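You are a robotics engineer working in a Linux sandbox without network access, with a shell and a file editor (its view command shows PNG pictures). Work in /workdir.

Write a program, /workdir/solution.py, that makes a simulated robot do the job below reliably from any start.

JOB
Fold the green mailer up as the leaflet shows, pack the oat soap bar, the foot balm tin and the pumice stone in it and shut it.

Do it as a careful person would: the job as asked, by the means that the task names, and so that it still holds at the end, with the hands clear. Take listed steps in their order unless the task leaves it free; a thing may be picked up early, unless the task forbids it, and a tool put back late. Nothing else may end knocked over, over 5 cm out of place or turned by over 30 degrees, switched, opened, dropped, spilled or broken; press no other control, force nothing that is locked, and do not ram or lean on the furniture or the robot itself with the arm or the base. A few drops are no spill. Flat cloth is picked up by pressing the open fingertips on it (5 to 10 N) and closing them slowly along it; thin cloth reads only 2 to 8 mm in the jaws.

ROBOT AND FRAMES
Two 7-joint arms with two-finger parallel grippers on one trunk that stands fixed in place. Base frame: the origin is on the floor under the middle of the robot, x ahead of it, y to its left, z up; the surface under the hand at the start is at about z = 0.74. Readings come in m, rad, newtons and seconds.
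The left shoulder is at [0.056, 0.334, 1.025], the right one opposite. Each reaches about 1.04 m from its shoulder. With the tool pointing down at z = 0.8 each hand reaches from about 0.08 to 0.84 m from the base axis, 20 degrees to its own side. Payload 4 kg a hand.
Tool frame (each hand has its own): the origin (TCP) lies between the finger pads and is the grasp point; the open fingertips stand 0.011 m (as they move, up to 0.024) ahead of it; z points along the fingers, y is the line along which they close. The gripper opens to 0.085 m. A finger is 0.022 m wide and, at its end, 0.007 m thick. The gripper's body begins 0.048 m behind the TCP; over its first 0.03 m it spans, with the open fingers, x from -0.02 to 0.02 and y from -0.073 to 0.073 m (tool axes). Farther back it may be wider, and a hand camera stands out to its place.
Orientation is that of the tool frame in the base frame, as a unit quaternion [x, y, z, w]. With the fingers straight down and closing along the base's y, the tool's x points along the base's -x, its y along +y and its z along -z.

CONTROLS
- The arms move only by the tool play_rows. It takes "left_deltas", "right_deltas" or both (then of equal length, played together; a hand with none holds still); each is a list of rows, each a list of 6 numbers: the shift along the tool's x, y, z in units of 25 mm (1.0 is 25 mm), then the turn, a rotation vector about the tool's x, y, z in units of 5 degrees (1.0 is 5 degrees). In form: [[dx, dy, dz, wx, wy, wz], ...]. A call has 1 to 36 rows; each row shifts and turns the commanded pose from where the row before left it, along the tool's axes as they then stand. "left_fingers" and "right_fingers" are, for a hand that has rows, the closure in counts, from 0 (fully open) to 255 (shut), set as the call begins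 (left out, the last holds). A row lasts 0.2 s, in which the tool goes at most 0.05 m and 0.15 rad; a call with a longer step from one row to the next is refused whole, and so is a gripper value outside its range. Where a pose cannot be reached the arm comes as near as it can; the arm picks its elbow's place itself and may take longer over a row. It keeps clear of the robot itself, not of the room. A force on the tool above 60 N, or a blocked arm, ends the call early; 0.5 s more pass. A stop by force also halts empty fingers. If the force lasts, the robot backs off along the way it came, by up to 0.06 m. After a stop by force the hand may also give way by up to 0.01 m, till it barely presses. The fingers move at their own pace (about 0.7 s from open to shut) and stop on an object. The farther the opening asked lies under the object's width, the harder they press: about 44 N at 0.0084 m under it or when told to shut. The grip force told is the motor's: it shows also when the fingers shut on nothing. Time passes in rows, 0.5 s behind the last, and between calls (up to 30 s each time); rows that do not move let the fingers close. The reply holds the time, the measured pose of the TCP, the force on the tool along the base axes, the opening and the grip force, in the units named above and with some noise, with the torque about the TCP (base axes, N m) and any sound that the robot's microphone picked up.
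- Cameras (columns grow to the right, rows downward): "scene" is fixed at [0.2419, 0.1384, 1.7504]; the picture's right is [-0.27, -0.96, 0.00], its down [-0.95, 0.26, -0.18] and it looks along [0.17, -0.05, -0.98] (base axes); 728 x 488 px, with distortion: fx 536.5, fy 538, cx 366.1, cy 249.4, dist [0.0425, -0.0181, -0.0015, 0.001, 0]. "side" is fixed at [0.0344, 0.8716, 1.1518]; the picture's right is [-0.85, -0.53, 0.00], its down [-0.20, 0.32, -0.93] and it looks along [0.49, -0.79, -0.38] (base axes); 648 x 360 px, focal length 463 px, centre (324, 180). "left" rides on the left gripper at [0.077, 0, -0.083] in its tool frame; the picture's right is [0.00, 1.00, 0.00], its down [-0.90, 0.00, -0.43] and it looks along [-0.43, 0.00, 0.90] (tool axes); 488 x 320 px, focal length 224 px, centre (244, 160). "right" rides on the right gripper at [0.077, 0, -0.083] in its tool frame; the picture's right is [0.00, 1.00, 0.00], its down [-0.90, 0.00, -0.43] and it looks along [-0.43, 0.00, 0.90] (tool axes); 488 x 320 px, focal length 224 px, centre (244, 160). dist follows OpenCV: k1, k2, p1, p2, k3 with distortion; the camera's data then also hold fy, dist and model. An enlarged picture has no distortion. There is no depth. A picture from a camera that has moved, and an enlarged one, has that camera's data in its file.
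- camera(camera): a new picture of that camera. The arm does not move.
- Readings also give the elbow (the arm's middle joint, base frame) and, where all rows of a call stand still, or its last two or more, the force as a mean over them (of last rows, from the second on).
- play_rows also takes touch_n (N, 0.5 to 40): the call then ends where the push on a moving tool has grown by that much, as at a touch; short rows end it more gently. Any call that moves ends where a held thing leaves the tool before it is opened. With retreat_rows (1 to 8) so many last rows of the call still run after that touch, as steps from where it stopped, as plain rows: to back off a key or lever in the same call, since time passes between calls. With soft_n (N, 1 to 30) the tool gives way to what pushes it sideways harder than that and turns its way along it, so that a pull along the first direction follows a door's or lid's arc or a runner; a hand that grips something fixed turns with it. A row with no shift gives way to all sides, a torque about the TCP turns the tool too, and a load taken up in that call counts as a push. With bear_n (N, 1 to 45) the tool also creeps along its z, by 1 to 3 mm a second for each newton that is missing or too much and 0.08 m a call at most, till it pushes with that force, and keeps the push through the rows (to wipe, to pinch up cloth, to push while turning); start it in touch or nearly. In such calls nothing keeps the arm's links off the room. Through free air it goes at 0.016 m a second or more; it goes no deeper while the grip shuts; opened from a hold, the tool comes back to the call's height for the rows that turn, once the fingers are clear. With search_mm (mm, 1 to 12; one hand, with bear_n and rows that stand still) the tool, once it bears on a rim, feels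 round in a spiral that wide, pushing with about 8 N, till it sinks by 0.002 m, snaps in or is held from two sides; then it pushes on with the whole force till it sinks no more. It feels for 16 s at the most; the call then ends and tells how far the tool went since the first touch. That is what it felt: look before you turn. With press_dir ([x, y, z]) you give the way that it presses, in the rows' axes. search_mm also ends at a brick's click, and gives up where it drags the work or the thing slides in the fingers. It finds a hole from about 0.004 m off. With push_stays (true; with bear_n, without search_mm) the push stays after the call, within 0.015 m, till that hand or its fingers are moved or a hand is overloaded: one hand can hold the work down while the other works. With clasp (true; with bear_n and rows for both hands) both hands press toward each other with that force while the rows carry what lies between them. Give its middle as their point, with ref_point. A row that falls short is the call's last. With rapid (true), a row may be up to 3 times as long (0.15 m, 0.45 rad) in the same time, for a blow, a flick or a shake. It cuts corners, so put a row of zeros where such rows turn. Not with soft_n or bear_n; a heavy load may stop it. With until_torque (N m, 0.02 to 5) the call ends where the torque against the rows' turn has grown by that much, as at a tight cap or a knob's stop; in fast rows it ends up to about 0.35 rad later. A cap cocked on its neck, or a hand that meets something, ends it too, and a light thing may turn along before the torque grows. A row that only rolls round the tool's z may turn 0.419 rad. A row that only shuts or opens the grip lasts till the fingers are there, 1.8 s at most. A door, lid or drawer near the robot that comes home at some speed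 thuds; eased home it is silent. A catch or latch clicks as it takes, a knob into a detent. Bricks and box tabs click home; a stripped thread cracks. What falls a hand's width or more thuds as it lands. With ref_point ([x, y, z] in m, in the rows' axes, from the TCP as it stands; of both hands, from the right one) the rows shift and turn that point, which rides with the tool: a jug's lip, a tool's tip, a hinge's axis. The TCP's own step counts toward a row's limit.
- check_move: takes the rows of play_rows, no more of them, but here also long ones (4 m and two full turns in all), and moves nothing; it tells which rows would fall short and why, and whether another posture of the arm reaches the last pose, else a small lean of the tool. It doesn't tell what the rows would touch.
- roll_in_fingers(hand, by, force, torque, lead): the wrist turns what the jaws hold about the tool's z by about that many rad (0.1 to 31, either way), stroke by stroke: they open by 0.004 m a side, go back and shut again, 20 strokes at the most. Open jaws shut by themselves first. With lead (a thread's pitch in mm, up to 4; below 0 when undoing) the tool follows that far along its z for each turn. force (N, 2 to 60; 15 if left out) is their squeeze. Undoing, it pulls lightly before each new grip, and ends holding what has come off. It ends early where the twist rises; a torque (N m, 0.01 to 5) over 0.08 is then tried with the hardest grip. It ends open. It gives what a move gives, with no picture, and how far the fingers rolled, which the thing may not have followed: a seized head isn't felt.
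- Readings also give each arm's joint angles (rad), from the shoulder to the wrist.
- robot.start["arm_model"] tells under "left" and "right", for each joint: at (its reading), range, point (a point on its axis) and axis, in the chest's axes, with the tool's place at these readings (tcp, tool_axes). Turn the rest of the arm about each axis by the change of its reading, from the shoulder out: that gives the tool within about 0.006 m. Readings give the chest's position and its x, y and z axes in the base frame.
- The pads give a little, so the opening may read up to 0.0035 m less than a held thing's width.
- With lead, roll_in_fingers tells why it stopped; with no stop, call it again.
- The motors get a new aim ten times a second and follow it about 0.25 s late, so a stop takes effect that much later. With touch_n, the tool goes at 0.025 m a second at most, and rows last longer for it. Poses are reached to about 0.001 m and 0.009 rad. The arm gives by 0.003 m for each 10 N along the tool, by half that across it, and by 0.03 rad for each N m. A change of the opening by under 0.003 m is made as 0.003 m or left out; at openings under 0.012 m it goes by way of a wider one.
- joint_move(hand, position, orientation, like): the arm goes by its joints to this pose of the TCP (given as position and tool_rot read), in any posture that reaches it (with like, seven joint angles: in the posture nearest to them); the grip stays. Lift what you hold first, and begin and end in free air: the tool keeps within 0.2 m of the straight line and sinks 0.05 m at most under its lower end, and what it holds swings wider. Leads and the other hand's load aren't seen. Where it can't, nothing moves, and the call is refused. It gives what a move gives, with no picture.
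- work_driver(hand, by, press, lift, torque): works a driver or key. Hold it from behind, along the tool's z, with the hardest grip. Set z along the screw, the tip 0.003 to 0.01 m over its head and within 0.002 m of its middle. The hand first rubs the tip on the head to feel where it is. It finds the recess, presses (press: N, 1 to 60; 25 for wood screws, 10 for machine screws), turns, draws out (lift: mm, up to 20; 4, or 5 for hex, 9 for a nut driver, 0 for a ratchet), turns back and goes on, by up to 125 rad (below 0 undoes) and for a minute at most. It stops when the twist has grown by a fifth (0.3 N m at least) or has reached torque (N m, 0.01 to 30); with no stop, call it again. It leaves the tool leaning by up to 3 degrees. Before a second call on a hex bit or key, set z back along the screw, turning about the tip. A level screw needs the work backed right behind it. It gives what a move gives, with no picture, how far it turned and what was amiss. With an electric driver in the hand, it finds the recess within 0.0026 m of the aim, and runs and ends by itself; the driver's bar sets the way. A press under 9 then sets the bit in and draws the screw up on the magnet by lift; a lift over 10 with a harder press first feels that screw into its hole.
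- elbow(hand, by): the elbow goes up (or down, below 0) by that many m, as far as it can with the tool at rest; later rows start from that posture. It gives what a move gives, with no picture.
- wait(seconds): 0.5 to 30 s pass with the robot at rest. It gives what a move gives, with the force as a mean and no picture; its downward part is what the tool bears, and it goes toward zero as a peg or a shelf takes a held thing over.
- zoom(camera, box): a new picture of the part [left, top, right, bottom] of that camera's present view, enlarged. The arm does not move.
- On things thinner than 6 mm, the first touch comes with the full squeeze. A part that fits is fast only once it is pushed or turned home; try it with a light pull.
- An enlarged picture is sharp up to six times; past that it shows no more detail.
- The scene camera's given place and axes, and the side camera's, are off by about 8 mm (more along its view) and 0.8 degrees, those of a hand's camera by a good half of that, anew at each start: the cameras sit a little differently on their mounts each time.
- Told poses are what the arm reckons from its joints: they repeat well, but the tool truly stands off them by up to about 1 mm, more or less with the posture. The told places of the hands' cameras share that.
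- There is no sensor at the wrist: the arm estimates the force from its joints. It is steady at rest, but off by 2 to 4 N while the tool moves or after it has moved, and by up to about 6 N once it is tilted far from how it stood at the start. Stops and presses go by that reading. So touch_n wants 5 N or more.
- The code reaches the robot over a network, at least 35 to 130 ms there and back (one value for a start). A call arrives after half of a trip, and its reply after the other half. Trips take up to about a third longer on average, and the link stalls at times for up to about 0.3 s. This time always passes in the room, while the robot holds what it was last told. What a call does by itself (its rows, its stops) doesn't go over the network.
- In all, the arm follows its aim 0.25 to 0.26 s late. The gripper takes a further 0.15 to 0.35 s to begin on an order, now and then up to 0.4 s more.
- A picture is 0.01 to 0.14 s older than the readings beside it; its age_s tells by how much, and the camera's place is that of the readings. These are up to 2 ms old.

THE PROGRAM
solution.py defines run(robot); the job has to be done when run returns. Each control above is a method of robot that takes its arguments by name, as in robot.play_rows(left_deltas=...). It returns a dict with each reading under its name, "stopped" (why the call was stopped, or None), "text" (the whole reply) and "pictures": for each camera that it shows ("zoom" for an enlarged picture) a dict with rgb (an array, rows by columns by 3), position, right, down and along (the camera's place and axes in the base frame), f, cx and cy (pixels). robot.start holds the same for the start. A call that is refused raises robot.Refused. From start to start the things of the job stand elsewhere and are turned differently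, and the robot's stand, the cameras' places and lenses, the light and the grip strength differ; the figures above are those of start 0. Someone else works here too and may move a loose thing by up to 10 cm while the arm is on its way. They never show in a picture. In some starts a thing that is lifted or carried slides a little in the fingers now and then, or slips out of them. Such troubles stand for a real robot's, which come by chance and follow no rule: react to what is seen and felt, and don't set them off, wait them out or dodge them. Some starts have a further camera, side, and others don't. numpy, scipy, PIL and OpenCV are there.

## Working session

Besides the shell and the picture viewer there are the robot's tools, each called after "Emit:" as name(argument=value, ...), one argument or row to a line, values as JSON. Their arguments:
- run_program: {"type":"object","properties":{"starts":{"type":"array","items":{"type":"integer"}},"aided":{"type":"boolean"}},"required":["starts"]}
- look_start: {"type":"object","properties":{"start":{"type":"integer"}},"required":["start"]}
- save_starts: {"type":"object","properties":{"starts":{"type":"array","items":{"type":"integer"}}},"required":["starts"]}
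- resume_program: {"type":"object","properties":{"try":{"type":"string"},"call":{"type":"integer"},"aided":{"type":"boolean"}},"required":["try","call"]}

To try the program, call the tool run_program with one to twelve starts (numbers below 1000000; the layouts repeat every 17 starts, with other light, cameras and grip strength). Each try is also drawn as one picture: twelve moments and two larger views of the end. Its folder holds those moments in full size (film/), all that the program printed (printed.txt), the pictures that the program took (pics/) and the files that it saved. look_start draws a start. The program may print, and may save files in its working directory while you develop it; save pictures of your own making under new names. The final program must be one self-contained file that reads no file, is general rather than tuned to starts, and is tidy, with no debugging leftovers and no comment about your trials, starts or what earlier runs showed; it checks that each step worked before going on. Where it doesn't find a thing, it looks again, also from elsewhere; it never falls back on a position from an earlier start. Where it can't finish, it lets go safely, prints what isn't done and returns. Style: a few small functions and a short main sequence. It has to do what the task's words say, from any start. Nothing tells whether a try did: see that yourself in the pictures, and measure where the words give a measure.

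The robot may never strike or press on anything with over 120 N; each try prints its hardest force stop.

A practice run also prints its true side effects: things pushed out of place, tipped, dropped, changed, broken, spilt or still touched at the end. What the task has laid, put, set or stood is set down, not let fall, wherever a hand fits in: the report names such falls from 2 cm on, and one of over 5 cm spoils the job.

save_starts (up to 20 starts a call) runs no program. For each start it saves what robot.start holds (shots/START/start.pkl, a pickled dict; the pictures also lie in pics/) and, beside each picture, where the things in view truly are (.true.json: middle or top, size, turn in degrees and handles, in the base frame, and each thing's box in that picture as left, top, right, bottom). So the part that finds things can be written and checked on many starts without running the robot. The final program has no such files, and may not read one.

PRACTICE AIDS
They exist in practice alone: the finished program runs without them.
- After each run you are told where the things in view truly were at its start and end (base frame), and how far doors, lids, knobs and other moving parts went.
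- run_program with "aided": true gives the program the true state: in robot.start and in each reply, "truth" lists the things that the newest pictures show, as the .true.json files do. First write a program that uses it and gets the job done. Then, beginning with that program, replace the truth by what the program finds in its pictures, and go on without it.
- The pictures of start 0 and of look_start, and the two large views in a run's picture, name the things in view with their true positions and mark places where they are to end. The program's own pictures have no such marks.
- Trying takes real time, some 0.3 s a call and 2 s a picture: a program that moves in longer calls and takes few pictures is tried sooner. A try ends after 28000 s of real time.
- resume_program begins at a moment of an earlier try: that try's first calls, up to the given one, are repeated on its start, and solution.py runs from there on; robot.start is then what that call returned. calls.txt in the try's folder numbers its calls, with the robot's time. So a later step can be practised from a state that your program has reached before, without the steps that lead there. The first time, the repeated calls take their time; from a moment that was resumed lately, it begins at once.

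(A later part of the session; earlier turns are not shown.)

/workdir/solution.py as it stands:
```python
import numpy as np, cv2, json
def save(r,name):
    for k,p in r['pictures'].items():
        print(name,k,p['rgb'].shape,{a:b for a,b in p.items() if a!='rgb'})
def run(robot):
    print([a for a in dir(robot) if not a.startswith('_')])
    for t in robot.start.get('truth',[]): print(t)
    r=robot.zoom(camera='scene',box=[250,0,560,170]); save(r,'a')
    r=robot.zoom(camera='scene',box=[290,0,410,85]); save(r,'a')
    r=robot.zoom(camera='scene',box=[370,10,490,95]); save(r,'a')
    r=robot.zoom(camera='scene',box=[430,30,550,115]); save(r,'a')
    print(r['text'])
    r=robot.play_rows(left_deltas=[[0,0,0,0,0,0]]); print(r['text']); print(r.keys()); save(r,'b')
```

Emit:
run_program(
  starts=[3],
  aided=true,
)

```text
start 3: the program ran to its end; ended at 1 s after 5 calls; force stops 0; side effects: none; picture: runs/002_start3/film.png
truly, at the start (base frame, m): green mailer middle [0.559, 0.158, 0.741], turned -29.0 degrees; oat soap bar middle [0.543, -0.148, 0.755], turned -120.0 degrees; green mailer inside top [0.561, 0.161, 0.743], turned -29.0 degrees; foot balm tin middle [0.61, -0.187, 0.754], turned -120.0 degrees; pumice stone middle [0.678, -0.226, 0.755], turned -120.0 degrees; green mailer left outer wall middle [0.456, 0.215, 0.741], turned to -0.0 degrees (shut 90.0, open 0.0); green mailer front wall middle [0.519, 0.085, 0.741], turned to 0.0 degrees (shut 90.0, open 0.0); green mailer left front ear middle [0.425, 0.139, 0.741], turned to -0.0 degrees (shut 90.0, open 0.0); green mailer back wall middle [0.6, 0.231, 0.741], turned to -0.0 degrees (shut 90.0, open 0.0); green mailer left wall top middle [0.428, 0.23,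 0.741], turned to -0.0 degrees (shut 90.0, open 0.0); green mailer left back ear middle [0.504, 0.282, 0.741], turned to 0.0 degrees (shut 90.0, open 0.0); green mailer left inner wall middle [0.4, 0.246, 0.741], turned to 0.0 degrees (shut 90.0, open 0.0); green mailer right outer wall middle [0.662, 0.101, 0.741], turned to -0.0 degrees (shut 90.0, open 0.0); green mailer right front ear middle [0.615, 0.034, 0.741], turned to -0.0 degrees (shut 90.0, open 0.0); green mailer right back ear middle [0.694, 0.176, 0.741], turned to 0.0 degrees (shut 90.0, open 0.0); green mailer lid middle [0.639, 0.302, 0.741], turned to -0.0 degrees (shut 90.0, open 0.0)
truly, at the end (base frame, m): green mailer middle [0.559, 0.158, 0.741], turned -29.0 degrees; oat soap bar middle [0.543, -0.148, 0.755], turned -120.0 degrees; green mailer inside top [0.561, 0.161, 0.743], turned -29.0 degrees; foot balm tin middle [0.61, -0.187, 0.754], turned -120.0 degrees; pumice stone middle [0.678, -0.226, 0.755], turned -120.0 degrees; green mailer left outer wall middle [0.456, 0.215, 0.741], turned to -0.0 degrees (shut 90.0, open 0.0); green mailer front wall middle [0.519, 0.085, 0.741], turned to 0.0 degrees (shut 90.0, open 0.0); green mailer left front ear middle [0.425, 0.139, 0.741], turned to -0.0 degrees (shut 90.0, open 0.0); green mailer back wall middle [0.6, 0.231, 0.741], turned to -0.0 degrees (shut 90.0, open 0.0); green mailer left wall top middle [0.428, 0.23, 0.741], turned to -0.0 degrees (shut 90.0, open 0.0); green mailer left back ear middle [0.504, 0.282, 0.741], turned to 0.0 degrees (shut 90.0, open 0.0); green mailer left inner wall middle [0.4, 0.246, 0.741], turned to 0.0 degrees (shut 90.0, open 0.0); green mailer right outer wall middle [0.662, 0.101, 0.741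], turned to -0.0 degrees (shut 90.0, open 0.0); green mailer right front ear middle [0.615, 0.034, 0.741], turned to -0.0 degrees (shut 90.0, open 0.0); green mailer right back ear middle [0.694, 0.176, 0.741], turned to 0.0 degrees (shut 90.0, open 0.0); green mailer lid middle [0.639, 0.302, 0.741], turned to -0.0 degrees (shut 90.0, open 0.0)
truly, parts that move: green mailer left outer wall turns from 90 (shut) to 0 (open) degrees: -0 at the start, -0 to -0 on the way, -0 at the end; green mailer front wall turns from 90 (shut) to 0 (open) degrees: 0 at the start, 0 to 0 on the way, 0 at the end; green mailer left front ear turns from 90 (shut) to 0 (open) degrees: -0 at the start, -0 to -0 on the way, -0 at the end; green mailer back wall turns from 90 (shut) to 0 (open) degrees: -0 at the start, -0 to -0 on the way, -0 at the end; green mailer left wall top turns from 90 (shut) to 0 (open) degrees: -0 at the start, -0 to -0 on the way, -0 at the end; green mailer left back ear turns from 90 (shut) to 0 (open) degrees: 0 at the start, 0 to 0 on the way, 0 at the end; green mailer left inner wall turns from 90 (shut) to 0 (open) degrees: 0 at the start, 0 to 0 on the way, 0 at the end; green mailer right outer wall turns from 90 (shut) to 0 (open) degrees: -0 at the start, -0 to -0 on the way, -0 at the end
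0.0], 'pivot': [0.613, 0.256, 0.741], 'now': -0.0, 'shut_open': [90.0, 0.0]}
a zoom (485, 728, 3) {'position': array([ 0.28  , -0.0667,  2.0683]), 'right': array([ 0.3284, -0.9445,  0.    ]), 'down': array([-0.9186, -0.3194, -0.2325]), 'along': array([ 0.2196,  0.0764, -0.9726]), 'f': 1544.3, 'cx': 273.1, 'cy': 584.5, 'age_s': 0.103}
a zoom (485, 728, 3) {'position': array([ 0.28  , -0.0667,  2.0683]), 'right': array([ 0.3284, -0.9445,  0.    ]), 'down': array([-0.9186, -0.3194, -0.2325]), 'along': array([ 0.2196,  0.0764, -0.9726]), 'f': 3799.0, 'cx': 457.1, 'cy': 1432.3, 'age_s': 0.106}
a zoom (485, 728, 3) {'position': array([ 0.28  , -0.0667,  2.0683]), 'right': array([ 0.3284, -0.9445,  0.    ]), 'down': array([-0.9186, -0.3194, -0.2325]), 'along': array([ 0.2196,  0.0764, -0.9726]), 'f': 3784.2, 'cx': -2.9, 'cy': 1370.2, 'age_s': 0.119}
a zoom (485, 728, 3) {'position': array([ 0.28  , -0.0667,  2.0683]), 'right': array([ 0.3284, -0.9445,  0.    ]), 'down': array([-0.9186, -0.3194, -0.2325]), 'along': array([ 0.2196,  0.0764, -0.9726]), 'f': 3769.6, 'cx': -344.4, 'cy': 1251.2, 'age_s': 0.113}
5.76 times; it has an f, cx and cy of its own
t: 1.1
left_position: [0.5178, 0.1665, 0.9836]
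left_tool_rot: [-0.001, 1.0, 0.0, 0.001]
left_force: [0.1, -0.1, -0.1]
left_mean force: [0.0, 0.03, -0.05]
left_wrist_torque: [0.01, 0.0, 0.0]
left_finger_gap: 0.0851
left_gripper_force: 0.0
left_joint angles: [-0.091, 0.574, -0.726, 1.429, 0.386, 1.281, 2.477]
left_elbow: [0.2839, 0.357, 1.3803]
right_position: [0.4885, -0.2377, 1.0539]
right_tool_rot: [0.0, 1.0, 0.0, 0.001]
right_force: [0.1, -0.4, -0.1]
right_mean force: [0.1, -0.35, -0.11]
right_wrist_torque: [0.05, -0.02, -0.01]
right_finger_gap: 0.0851
right_gripper_force: 0.1
right_joint angles: [-0.478, 0.548, -1.162, 1.429, 0.501, 1.485, 2.473]
right_elbow: [0.246, -0.437, 1.387]
left joints allow a turn about the tool's z of: [1.047, -6.283]
chest position: [-0.0, -0.0001, 1.0246]
chest axes: [[1.0, 0.0, 0.0], [0.0, 1.0, 0.0], [0.0, 0.0, 1.0]]
dict_keys(['stopped', 'text', 't', 'left_position', 'left_tool_rot', 'left_force', 'left_mean force', 'left_wrist_torque', 'left_finger_gap', 'left_gripper_force', 'left_joint angles', 'left_elbow', 'right_position', 'right_tool_rot', 'right_force', 'right_mean force', 'right_wrist_torque', 'right_finger_gap', 'right_gripper_force', 'right_joint angles', 'right_elbow', "left joints allow a turn about the tool's z of", 'chest position', 'chest axes', 'truth', 'pictures'])
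```

```bash
cd /workdir; ls -R runs/002_start3; cat runs/002_start3/calls.txt; head -c 3000 runs/002_start3/printed.txt
```

```text
runs/002_start3:
calls.txt
film
film.png
pics
printed.txt
solution.py

runs/002_start3/film:
00_0s.png
01_0s.png
02_0s.png
03_0s.png
04_0s.png
05_0s.png
06_1s.png
07_1s.png
08_1s.png
09_1s.png
10_1s.png
11_1s.png

runs/002_start3/pics:
000_left.json
000_left.png
000_right.json
000_right.png
000_scene.json
000_scene.png
000_side.json
000_side.png
001_zoom.json
001_zoom.png
002_zoom.json
002_zoom.png
003_zoom.json
003_zoom.png
004_zoom.json
004_zoom.png
1 0.1 s zoom
2 0.1 s zoom
3 0.2 s zoom
4 0.3 s zoom
5 1.1 s play_rows
['Refused', 'start']
{'name': 'green mailer', 'centre': [0.559, 0.158, 0.741], 'size': [0.176, 0.108, 0.003], 'yaw': -29.0, 'tilt': 0, 'foot_top_z': [0.74, 0.743]}
{'name': 'oat soap bar', 'centre': [0.543, -0.148, 0.755], 'size': [0.072, 0.044, 0.023], 'yaw': -120.0, 'tilt': 0, 'foot_top_z': [0.744, 0.767]}
{'name': 'green mailer inside', 'top': [0.561, 0.161, 0.743], 'size': [0.132, 0.081], 'yaw': -29.0}
{'name': 'foot balm tin', 'centre': [0.61, -0.187, 0.754], 'size': [0.048, 0.048, 0.021], 'yaw': -120.0, 'tilt': 0, 'foot_top_z': [0.744, 0.765]}
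{'name': 'pumice stone', 'centre': [0.678, -0.226, 0.755], 'size': [0.074, 0.04, 0.022], 'yaw': -120.0, 'tilt': 0, 'foot_top_z': [0.744, 0.766]}
{'name': 'green mailer left outer wall', 'centre': [0.456, 0.215, 0.741], 'moves': 'turns', 'axis': [0.49, 0.87, 0.0], 'pivot': [0.482, 0.201, 0.741], 'now': -0.0, 'shut_open': [90.0, 0.0]}
{'name': 'green mailer front wall', 'centre': [0.519, 0.085, 0.741], 'moves': 'turns', 'axis': [-0.87, 0.49, 0.0], 'pivot': [0.533, 0.111, 0.741], 'now': 0.0, 'shut_open': [90.0, 0.0]}
{'name': 'green mailer left front ear', 'centre': [0.425, 0.139, 0.741], 'handles': [[0.41, 0.151, 0.741]], 'moves': 'turns', 'axis': [0.49, 0.87, 0.0], 'pivot': [0.444, 0.126, 0.741], 'now': -0.0, 'shut_open': [90.0, 0.0]}
{'name': 'green mailer back wall', 'centre': [0.6, 0.231, 0.741], 'moves': 'turns', 'axis': [0.87, -0.49, 0.0], 'pivot': [0.585, 0.205, 0.741], 'now': -0.0, 'shut_open': [90.0, 0.0]}
{'name': 'green mailer left wall top', 'centre': [0.428, 0.23, 0.741], 'moves': 'turns', 'axis': [0.49, 0.87, 0.0], 'pivot': [0.431, 0.229, 0.741], 'now': -0.0, 'shut_open': [90.0, 0.0]}
{'name': 'green mailer left back ear', 'centre': [0.504, 0.282, 0.741], 'handles': [[0.486, 0.287, 0.741]], 'moves': 'turns', 'axis': [0.49, 0.87, 0.0], 'pivot': [0.526, 0.272, 0.741], 'now': 0.0, 'shut_open': [90.0, 0.0]}
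{'name': 'green mailer left inner wall', 'centre': [0.4, 0.246, 0.741], 'handles': [[0.382, 0.256, 0.741]], 'moves': 'turns', 'axis': [0.49, 0.87, 0.0], 'pivot': [0.425, 0.232, 0.741], 'now': 0.0, 'shut_open': [90.0, 0.0]}
{'name': 'green mailer right outer wall', 'centre': [0.662, 0.101, 0.741], 'moves': 'turns', 'axis': [-0.49, -0.87, 0.0], 'pivot': [0.636, 0.115, 0.741], 'now': -0.0, 'shut_open': [90.0, 0.0]}
{'name': 'green mailer right front ear', 'centre': [0.615, 0.034, 0.741], 'handles': [[0.632, 0.028, 0.741]], 'moves': 'turns', 'axis': [-0.49, -0.87, 0.0], 'pivot': [0.593, 0.043, 0.741], 'now': -0.0, 'shut_open': [90.0, 0.0]}
{'name': 'green mailer right back ear', 'centre': [0.694, 0.176, 0.741], 'handles': [[0.708, 0.164, 0.741]], 'moves': 'turns', 'axis': [-0.49, -0.87, 0.0], 'pivot': [0.674, 0.19, 0.741], 'now': 0.0, 'shut_open': [90.0, 0.0]}
{'name': 'green mailer lid', 'centre': [0.639, 0.302, 0.741], 'moves': 'turns', 'axis': [0.87, -0.49, 0.0], 'pivot': [0.613, 0.256, 0.741], 'now': -0.0, 'shut_open': [90.0, 0.0]}
a zoom (485, 728, 3) {'position': array([ 0.28  , -0.0667, 
```

View /workdir/runs/002_start3/pics/001_zoom.png

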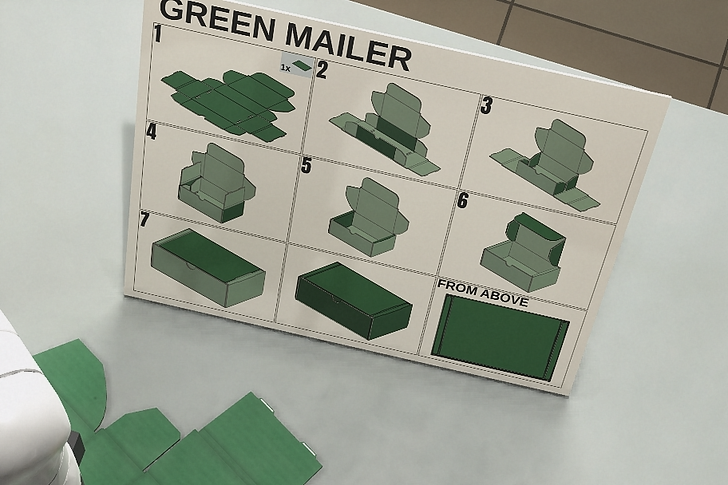

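View /workdir/runs/002_start3/pics/003_zoom.png

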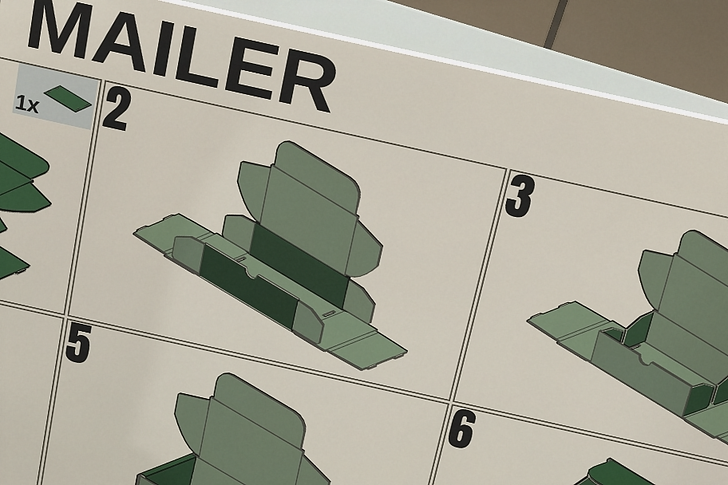

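View /workdir/runs/002_start3/film.png

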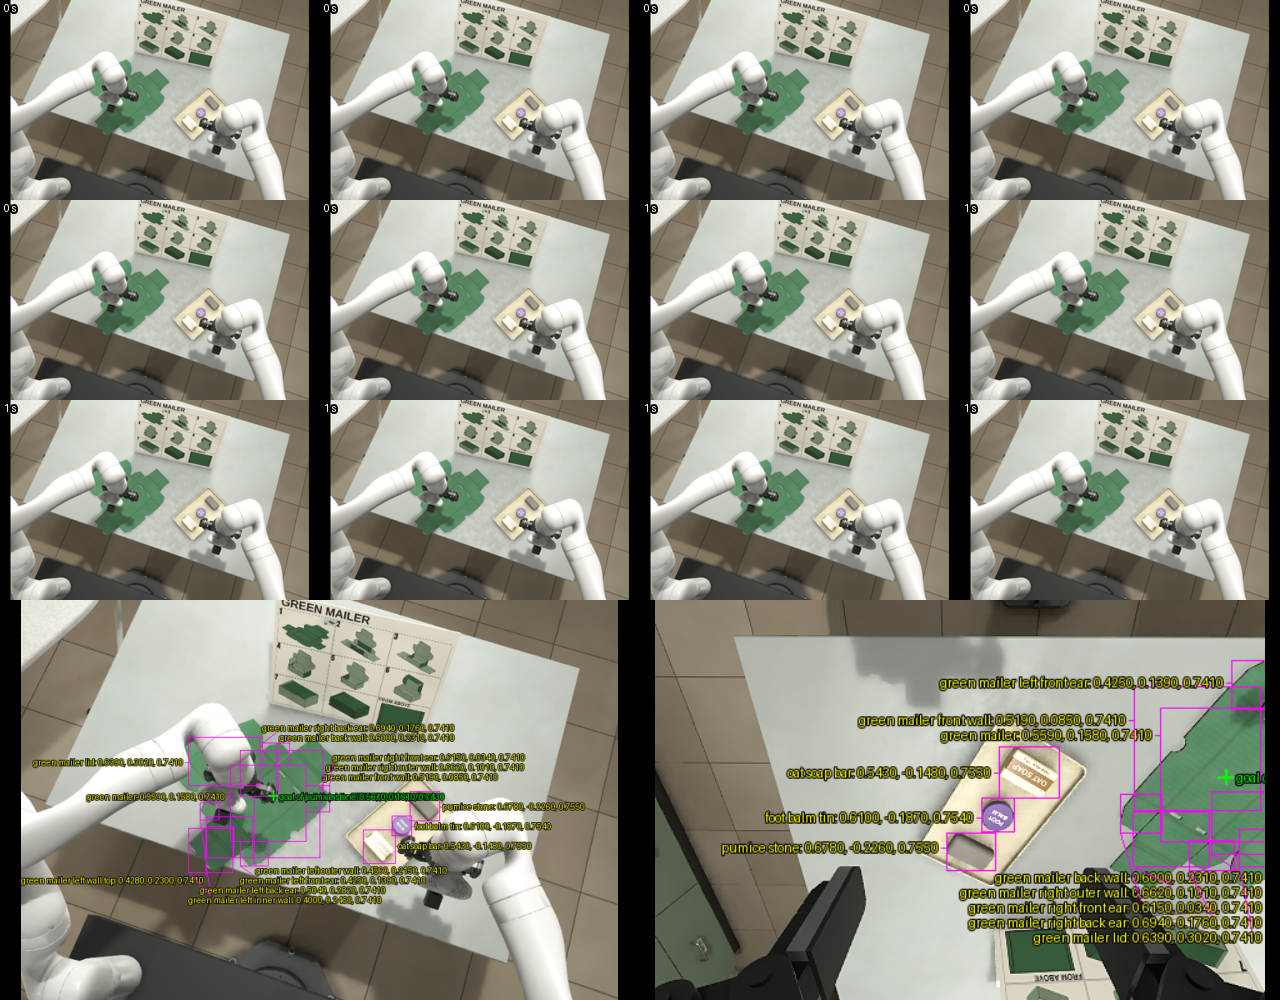

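```bash
cd /workdir; cat > dev/lib0.py <<'EOF'
import numpy as np, cv2, json
from scipy.spatial.transform import Rotation as Rot
def pose(r,h):
    return np.array(r[h+'_position'],float), Rot.from_quat(r[h+'_tool_rot']).as_matrix()
def rows_to(p0,R0,p1,R1,step=0.04,ang=0.13,n=None):
    rv=Rot.from_matrix(R0.T@R1).as_rotvec()
    n=n or max(1,int(np.ceil(max(np.linalg.norm(p1-p0)/step,np.linalg.norm(rv)/ang))))
    rows=[];R=R0
    for i in range(n):
        rows.append(list(R.T@(p1-p0)/n/0.025)+list(rv/n/np.radians(5)))
        R=R@Rot.from_rotvec(rv/n).as_matrix()
    return rows
DOWN=np.array([[-1,0,0],[0,1,0],[0,0,-1.]])
def Rz(a): return Rot.from_euler('z',a,degrees=True).as_matrix()
def proj(p,P):
    d=np.asarray(P)-p['position']; z=d@p['along']
    return np.stack([p['cx']+p['f']*(d@p['right'])/z,p['cy']+p.get('fy',p['f'])*(d@p['down'])/z],-1)
EOF
cat dev/lib0.py > solution.py; cat >> solution.py <<'EOF'
def run(robot):
    r=robot.start
    def go(h,p,R):
        nonlocal r
        r=robot.play_rows(**{h+'_deltas':rows_to(*pose(r,h),np.array(p),R)})
    go('left',[0.45,0.6,1.03],DOWN)
    for b in [[295,60,405,135],[360,75,470,150],[420,90,530,165],[295,95,405,170],[350,110,460,185],[430,50,540,125]]:
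        robot.zoom(camera='scene',box=b)
    robot.zoom(camera='scene',box=[170,130,470,330])
    robot.zoom(camera='scene',box=[170,130,320,230])
    robot.zoom(camera='scene',box=[270,130,420,230])
    robot.zoom(camera='scene',box=[170,230,320,330])
    robot.zoom(camera='scene',box=[270,230,420,330])
    robot.zoom(camera='scene',box=[220,180,370,280])
    robot.camera(camera='scene')
    robot.camera(camera='side')
EOF
```

```text
(no output)
```

Emit:
run_program(
  starts=[3],
  aided=true,
)

```text
start 3: the program ran to its end; ended at 5 s after 15 calls; force stops 0; side effects: none; picture: runs/003_start3/film.png
truly, at the start (base frame, m): green mailer middle [0.559, 0.158, 0.741], turned -29.0 degrees; oat soap bar middle [0.543, -0.148, 0.755], turned -120.0 degrees; green mailer inside top [0.561, 0.161, 0.743], turned -29.0 degrees; foot balm tin middle [0.61, -0.187, 0.754], turned -120.0 degrees; pumice stone middle [0.678, -0.226, 0.755], turned -120.0 degrees; green mailer left outer wall middle [0.456, 0.215, 0.741], turned to -0.0 degrees (shut 90.0, open 0.0); green mailer front wall middle [0.519, 0.085, 0.741], turned to 0.0 degrees (shut 90.0, open 0.0); green mailer left front ear middle [0.425, 0.139, 0.741], turned to -0.0 degrees (shut 90.0, open 0.0); green mailer back wall middle [0.6, 0.231, 0.741], turned to -0.0 degrees (shut 90.0, open 0.0); green mailer left wall top middle [0.428, 0.23, 0.741], turned to -0.0 degrees (shut 90.0, open 0.0); green mailer left back ear middle [0.504, 0.282, 0.741], turned to 0.0 degrees (shut 90.0, open 0.0); green mailer left inner wall middle [0.4, 0.246, 0.741], turned to 0.0 degrees (shut 90.0, open 0.0); green mailer right outer wall middle [0.662, 0.101, 0.741], turned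 to -0.0 degrees (shut 90.0, open 0.0); green mailer right front ear middle [0.615, 0.034, 0.741], turned to -0.0 degrees (shut 90.0, open 0.0); green mailer right back ear middle [0.694, 0.176, 0.741], turned to 0.0 degrees (shut 90.0, open 0.0); green mailer lid middle [0.639, 0.302, 0.741], turned to -0.0 degrees (shut 90.0, open 0.0)
truly, at the end (base frame, m): green mailer middle [0.559, 0.158, 0.741], turned -29.0 degrees; oat soap bar middle [0.543, -0.148, 0.755], turned -120.0 degrees; green mailer inside top [0.561, 0.161, 0.743], turned -29.0 degrees; foot balm tin middle [0.61, -0.187, 0.754], turned -120.0 degrees; pumice stone middle [0.678, -0.226, 0.755], turned -120.0 degrees; gift tray middle [0.61, -0.187, 0.746], turned -120.0 degrees; green mailer left lid wing middle [0.553, 0.35, 0.741], turned to 0.0 degrees (shut 90.0, open 0.0); green mailer left back ear middle [0.504, 0.282, 0.741], turned to 0.0 degrees (shut 90.0, open 0.0); green mailer tuck flap middle [0.677, 0.37, 0.741], turned to -0.0 degrees (shut 90.0, open 0.0); green mailer right front ear middle [0.615, 0.034, 0.741], turned to -0.0 degrees (shut 90.0, open 0.0)
truly, parts that move: green mailer left outer wall turns from 90 (shut) to 0 (open) degrees: -0 at the start, -0 to -0 on the way, -0 at the end; green mailer front wall turns from 90 (shut) to 0 (open) degrees: 0 at the start, 0 to 0 on the way, 0 at the end; green mailer left front ear turns from 90 (shut) to 0 (open) degrees: -0 at the start, -0 to -0 on the way, -0 at the end; green mailer back wall turns from 90 (shut) to 0 (open) degrees: -0 at the start, -0 to -0 on the way, -0 at the end; green mailer left wall top turns from 90 (shut) to 0 (open) degrees: -0 at the start, -0 to -0 on the way, -0 at the end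; green mailer left back ear turns from 90 (shut) to 0 (open) degrees: 0 at the start, 0 to 0 on the way, 0 at the end; green mailer left inner wall turns from 90 (shut) to 0 (open) degrees: 0 at the start, 0 to 0 on the way, 0 at the end; green mailer right outer wall turns from 90 (shut) to 0 (open) degrees: -0 at the start, -0 to -0 on the way, -0 at the end
```

```bash
cd /workdir; ls runs/003_start3/pics | grep png; cat > dev/mont.py <<'EOF'
import sys,cv2,numpy as np
# mont.py out cols width files...
out,cols,w=sys.argv[1],int(sys.argv[2]),int(sys.argv[3])
ims=[]
for f in sys.argv[4:]:
    im=cv2.imread(f); h=int(w*2/3); s=min(w/im.shape[1],h/im.shape[0])
    im=cv2.resize(im,None,fx=s,fy=s,interpolation=cv2.INTER_AREA if s<1 else cv2.INTER_CUBIC)
    c=np.zeros((h,w,3),np.uint8); c[:im.shape[0],:im.shape[1]]=im[:h,:w]
    cv2.putText(c,f.split('/')[-1][:-4],(4,14),0,0.5,(0,0,255),1); ims.append(c)
while len(ims)%cols: ims.append(ims[0]*0)
cv2.imwrite(out,np.vstack([np.hstack(ims[i:i+cols]) for i in range(0,len(ims),cols)]))
EOF
python3 dev/mont.py dev/a.png 2 728 $(ls runs/003_start3/pics/*zoom.png | head -6); python3 dev/mont.py dev/b.png 2 728 $(ls runs/003_start3/pics/*zoom.png | tail -6)
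```

```text
000_left.png
000_right.png
000_scene.png
000_side.png
002_zoom.png
003_zoom.png
004_zoom.png
005_zoom.png
006_zoom.png
007_zoom.png
008_zoom.png
009_zoom.png
010_zoom.png
011_zoom.png
012_zoom.png
013_zoom.png
014_scene.png
015_side.png
```

View /workdir/dev/a.png

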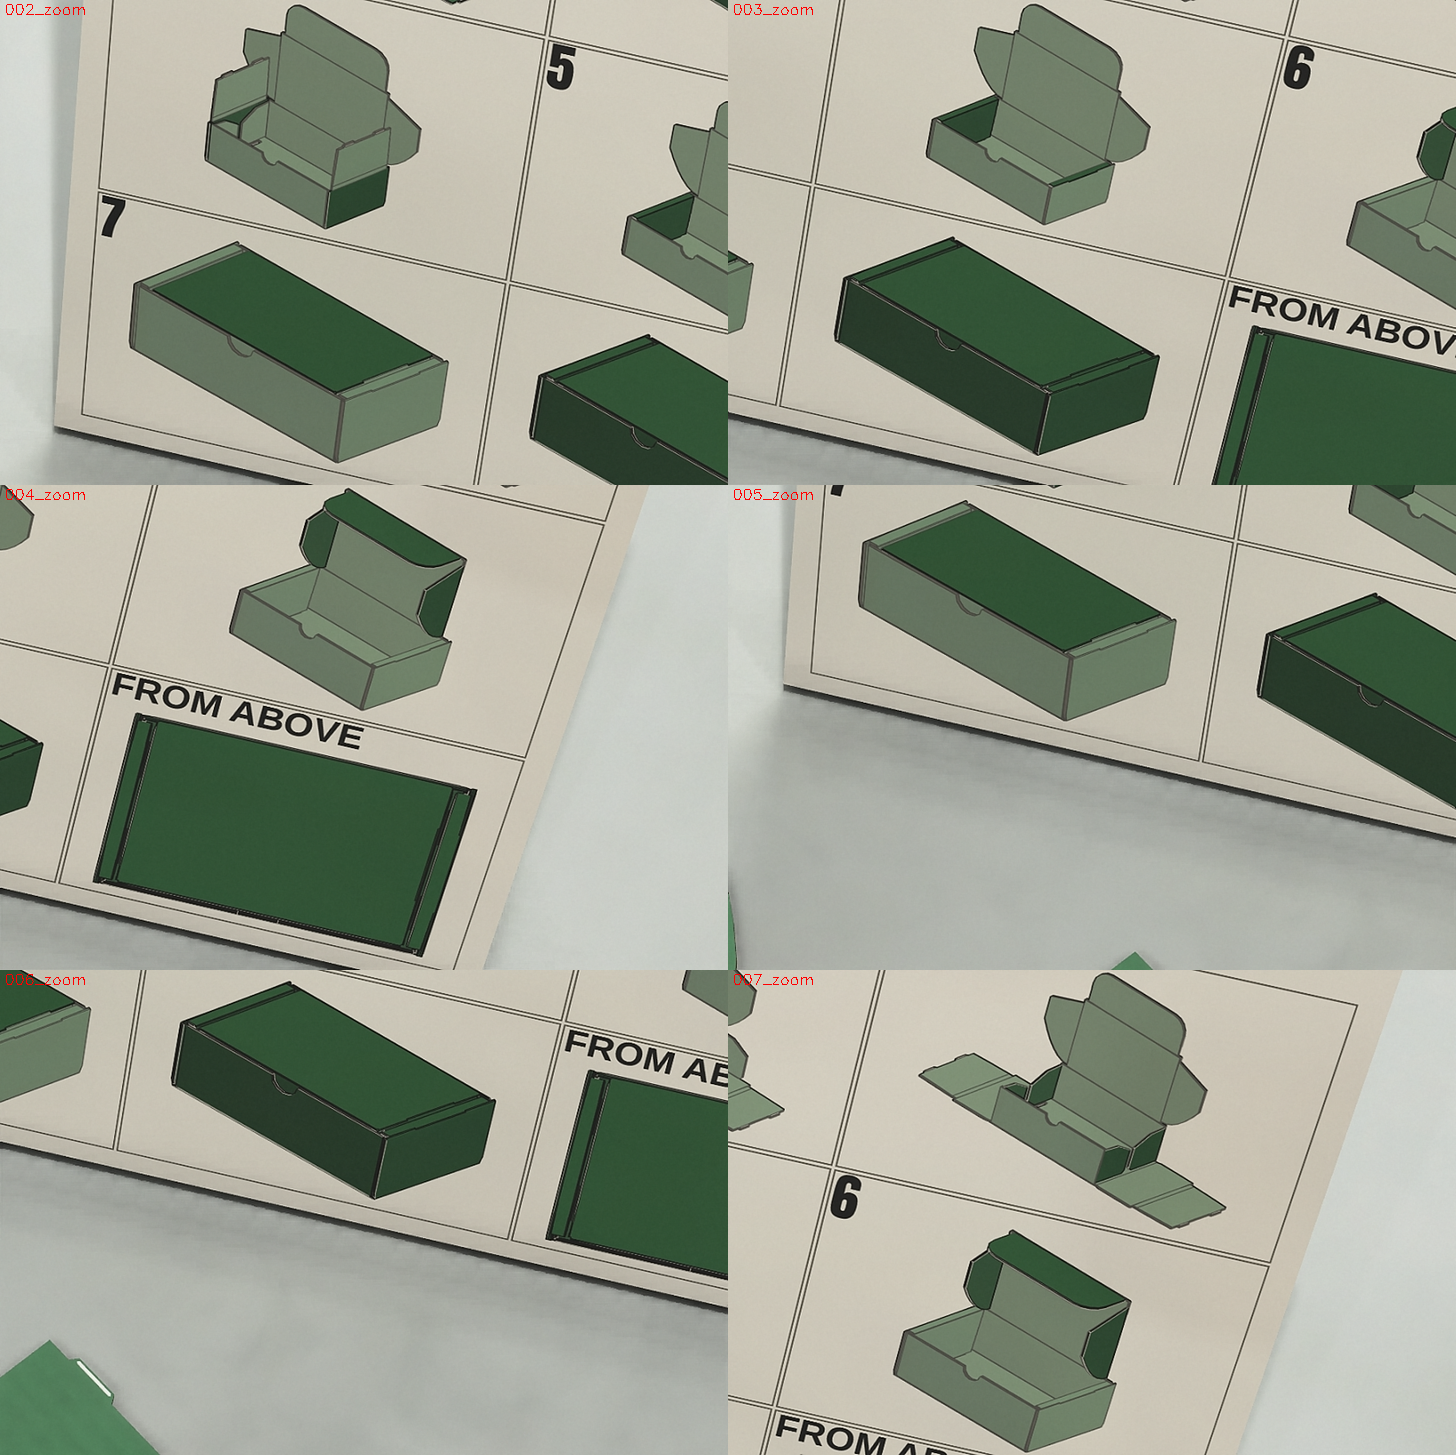

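View /workdir/dev/b.png

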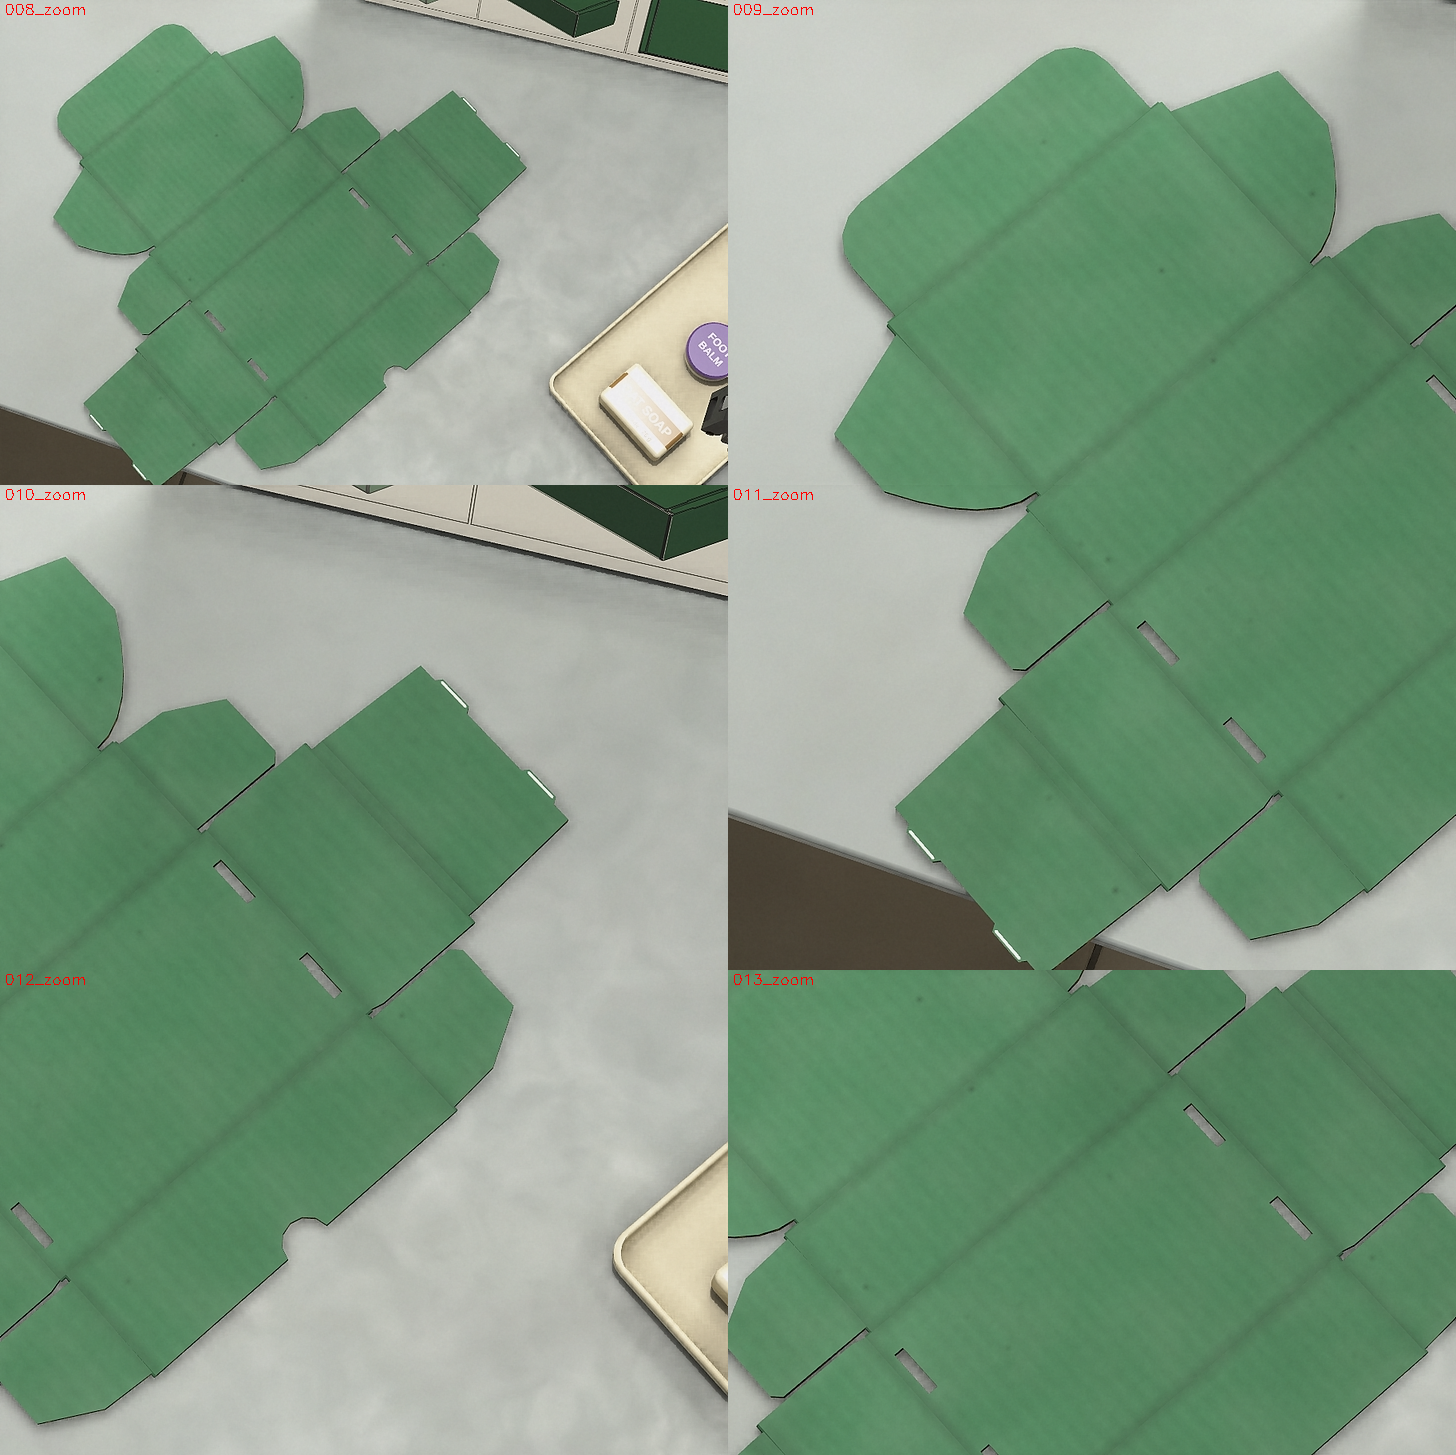

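```bash
cd /workdir; cat > dev/geo.py <<'EOF'
import json,glob,numpy as np,collections
A=collections.defaultdict(list)
for s in range(17):
    T={}
    for f in glob.glob(f'shots/{s}/pics/*.true.json'):
        for t in json.load(open(f))['things']: T[t['name']]=t
    c=np.array(T['green mailer']['centre'][:2]); 
    # better yaw from far parts
    a=np.radians(T['green mailer']['yaw']); R=np.array([[np.cos(a),-np.sin(a)],[np.sin(a),np.cos(a)]])
    for n,t in T.items():
        if 'pivot' in t:
            A[n].append(np.r_[(np.array(t['pivot'][:2])-c)@R,(np.array(t['centre'][:2])-c)@R,(np.array(t.get('handles',[[np.nan]*3])[0][:2])-c)@R])
    A['inside'].append(np.r_[(np.array(T['green mailer inside']['top'][:2])-c)@R])
np.set_printoptions(precision=1,suppress=True)
for n in sorted(A): print(f'{n:35s}',len(A[n]),np.mean(A[n],0)*1000)
EOF
python3 dev/geo.py
cat > dev/rect.py <<'EOF'
import json,cv2,numpy as np,sys
def load(f):
    p=json.load(open(f[:-4]+'.json')); p={k:np.array(v) if isinstance(v,list) else v for k,v in p.items()}; p['rgb']=cv2.imread(f); return p
a=np.radians(-29); c=np.array([0.559,0.158])
S=3000
u,v=np.meshgrid(np.arange(-0.22,0.22,1/S),np.arange(0.29,-0.15,-1/S))
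P=np.stack([c[0]+u*np.cos(a)-v*np.sin(a),c[1]+u*np.sin(a)+v*np.cos(a),u*0+0.7415],-1)
out=np.zeros(u.shape+(3,),np.uint8)
for i in ['008','009','010','011','012','013']:
    p=load(f'runs/003_start3/pics/{i}_zoom.png')
    d=P-p['position']; z=d@p['along']
    x=(p['cx']+p['f']*(d@p['right'])/z).astype(np.float32); y=(p['cy']+p['f']*(d@p['down'])/z).astype(np.float32)
    im=cv2.remap(p['rgb'],x,y,cv2.INTER_CUBIC); m=(x>3)&(y>3)&(x<724)&(y<481)
    out[m]=im[m]
cv2.imwrite('dev/rect.png',out)
EOF
python3 dev/rect.py
```

```text
green mailer back wall              16 [-0.  54.2  0.  83.4  nan  nan]
green mailer front wall             7 [  0.4 -54.    0.3 -82.7   nan   nan]
green mailer left back ear          17 [ -85.    83.9 -108.6   81.8 -127.    77.8]
green mailer left front ear         9 [ -84.8  -84.1 -108.4  -81.7 -126.8  -78. ]
green mailer left inner wall        11 [-153.3    0.1 -181.7   -0.  -202.4   -0. ]
green mailer left lid wing          13 [ -77.1  162.8  -98.3  165.1 -118.3  176.2]
green mailer left outer wall        16 [ -88.5    0.  -117.5    0.2    nan    nan]
green mailer left wall top          14 [-146.3    0.1 -149.8   -0.     nan    nan]
green mailer lid                    15 [ -0.2 112.1  -0.1 164.5   nan   nan]
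green mailer right back ear         11 [ 84.9  83.8 108.6  81.9 127.   77.9]
green mailer right front ear        3 [ 85.5 -83.6 109.2 -81.8 127.2 -78. ]
green mailer right inner wall       6 [152.9  -0.3 181.6  -0.2 202.2  -0.2]
green mailer right lid wing         13 [ 77.1 162.8  98.2 165.1 118.1 176.2]
green mailer right outer wall       9 [ 88.4   0.  117.6   0.    nan   nan]
green mailer right wall top         4 [146.2   0.1 149.6   0.    nan   nan]
green mailer tuck flap              10 [ -0.  216.8   0.1 242.3   0.  259.9]
inside                              17 [0.1 4. ]
```

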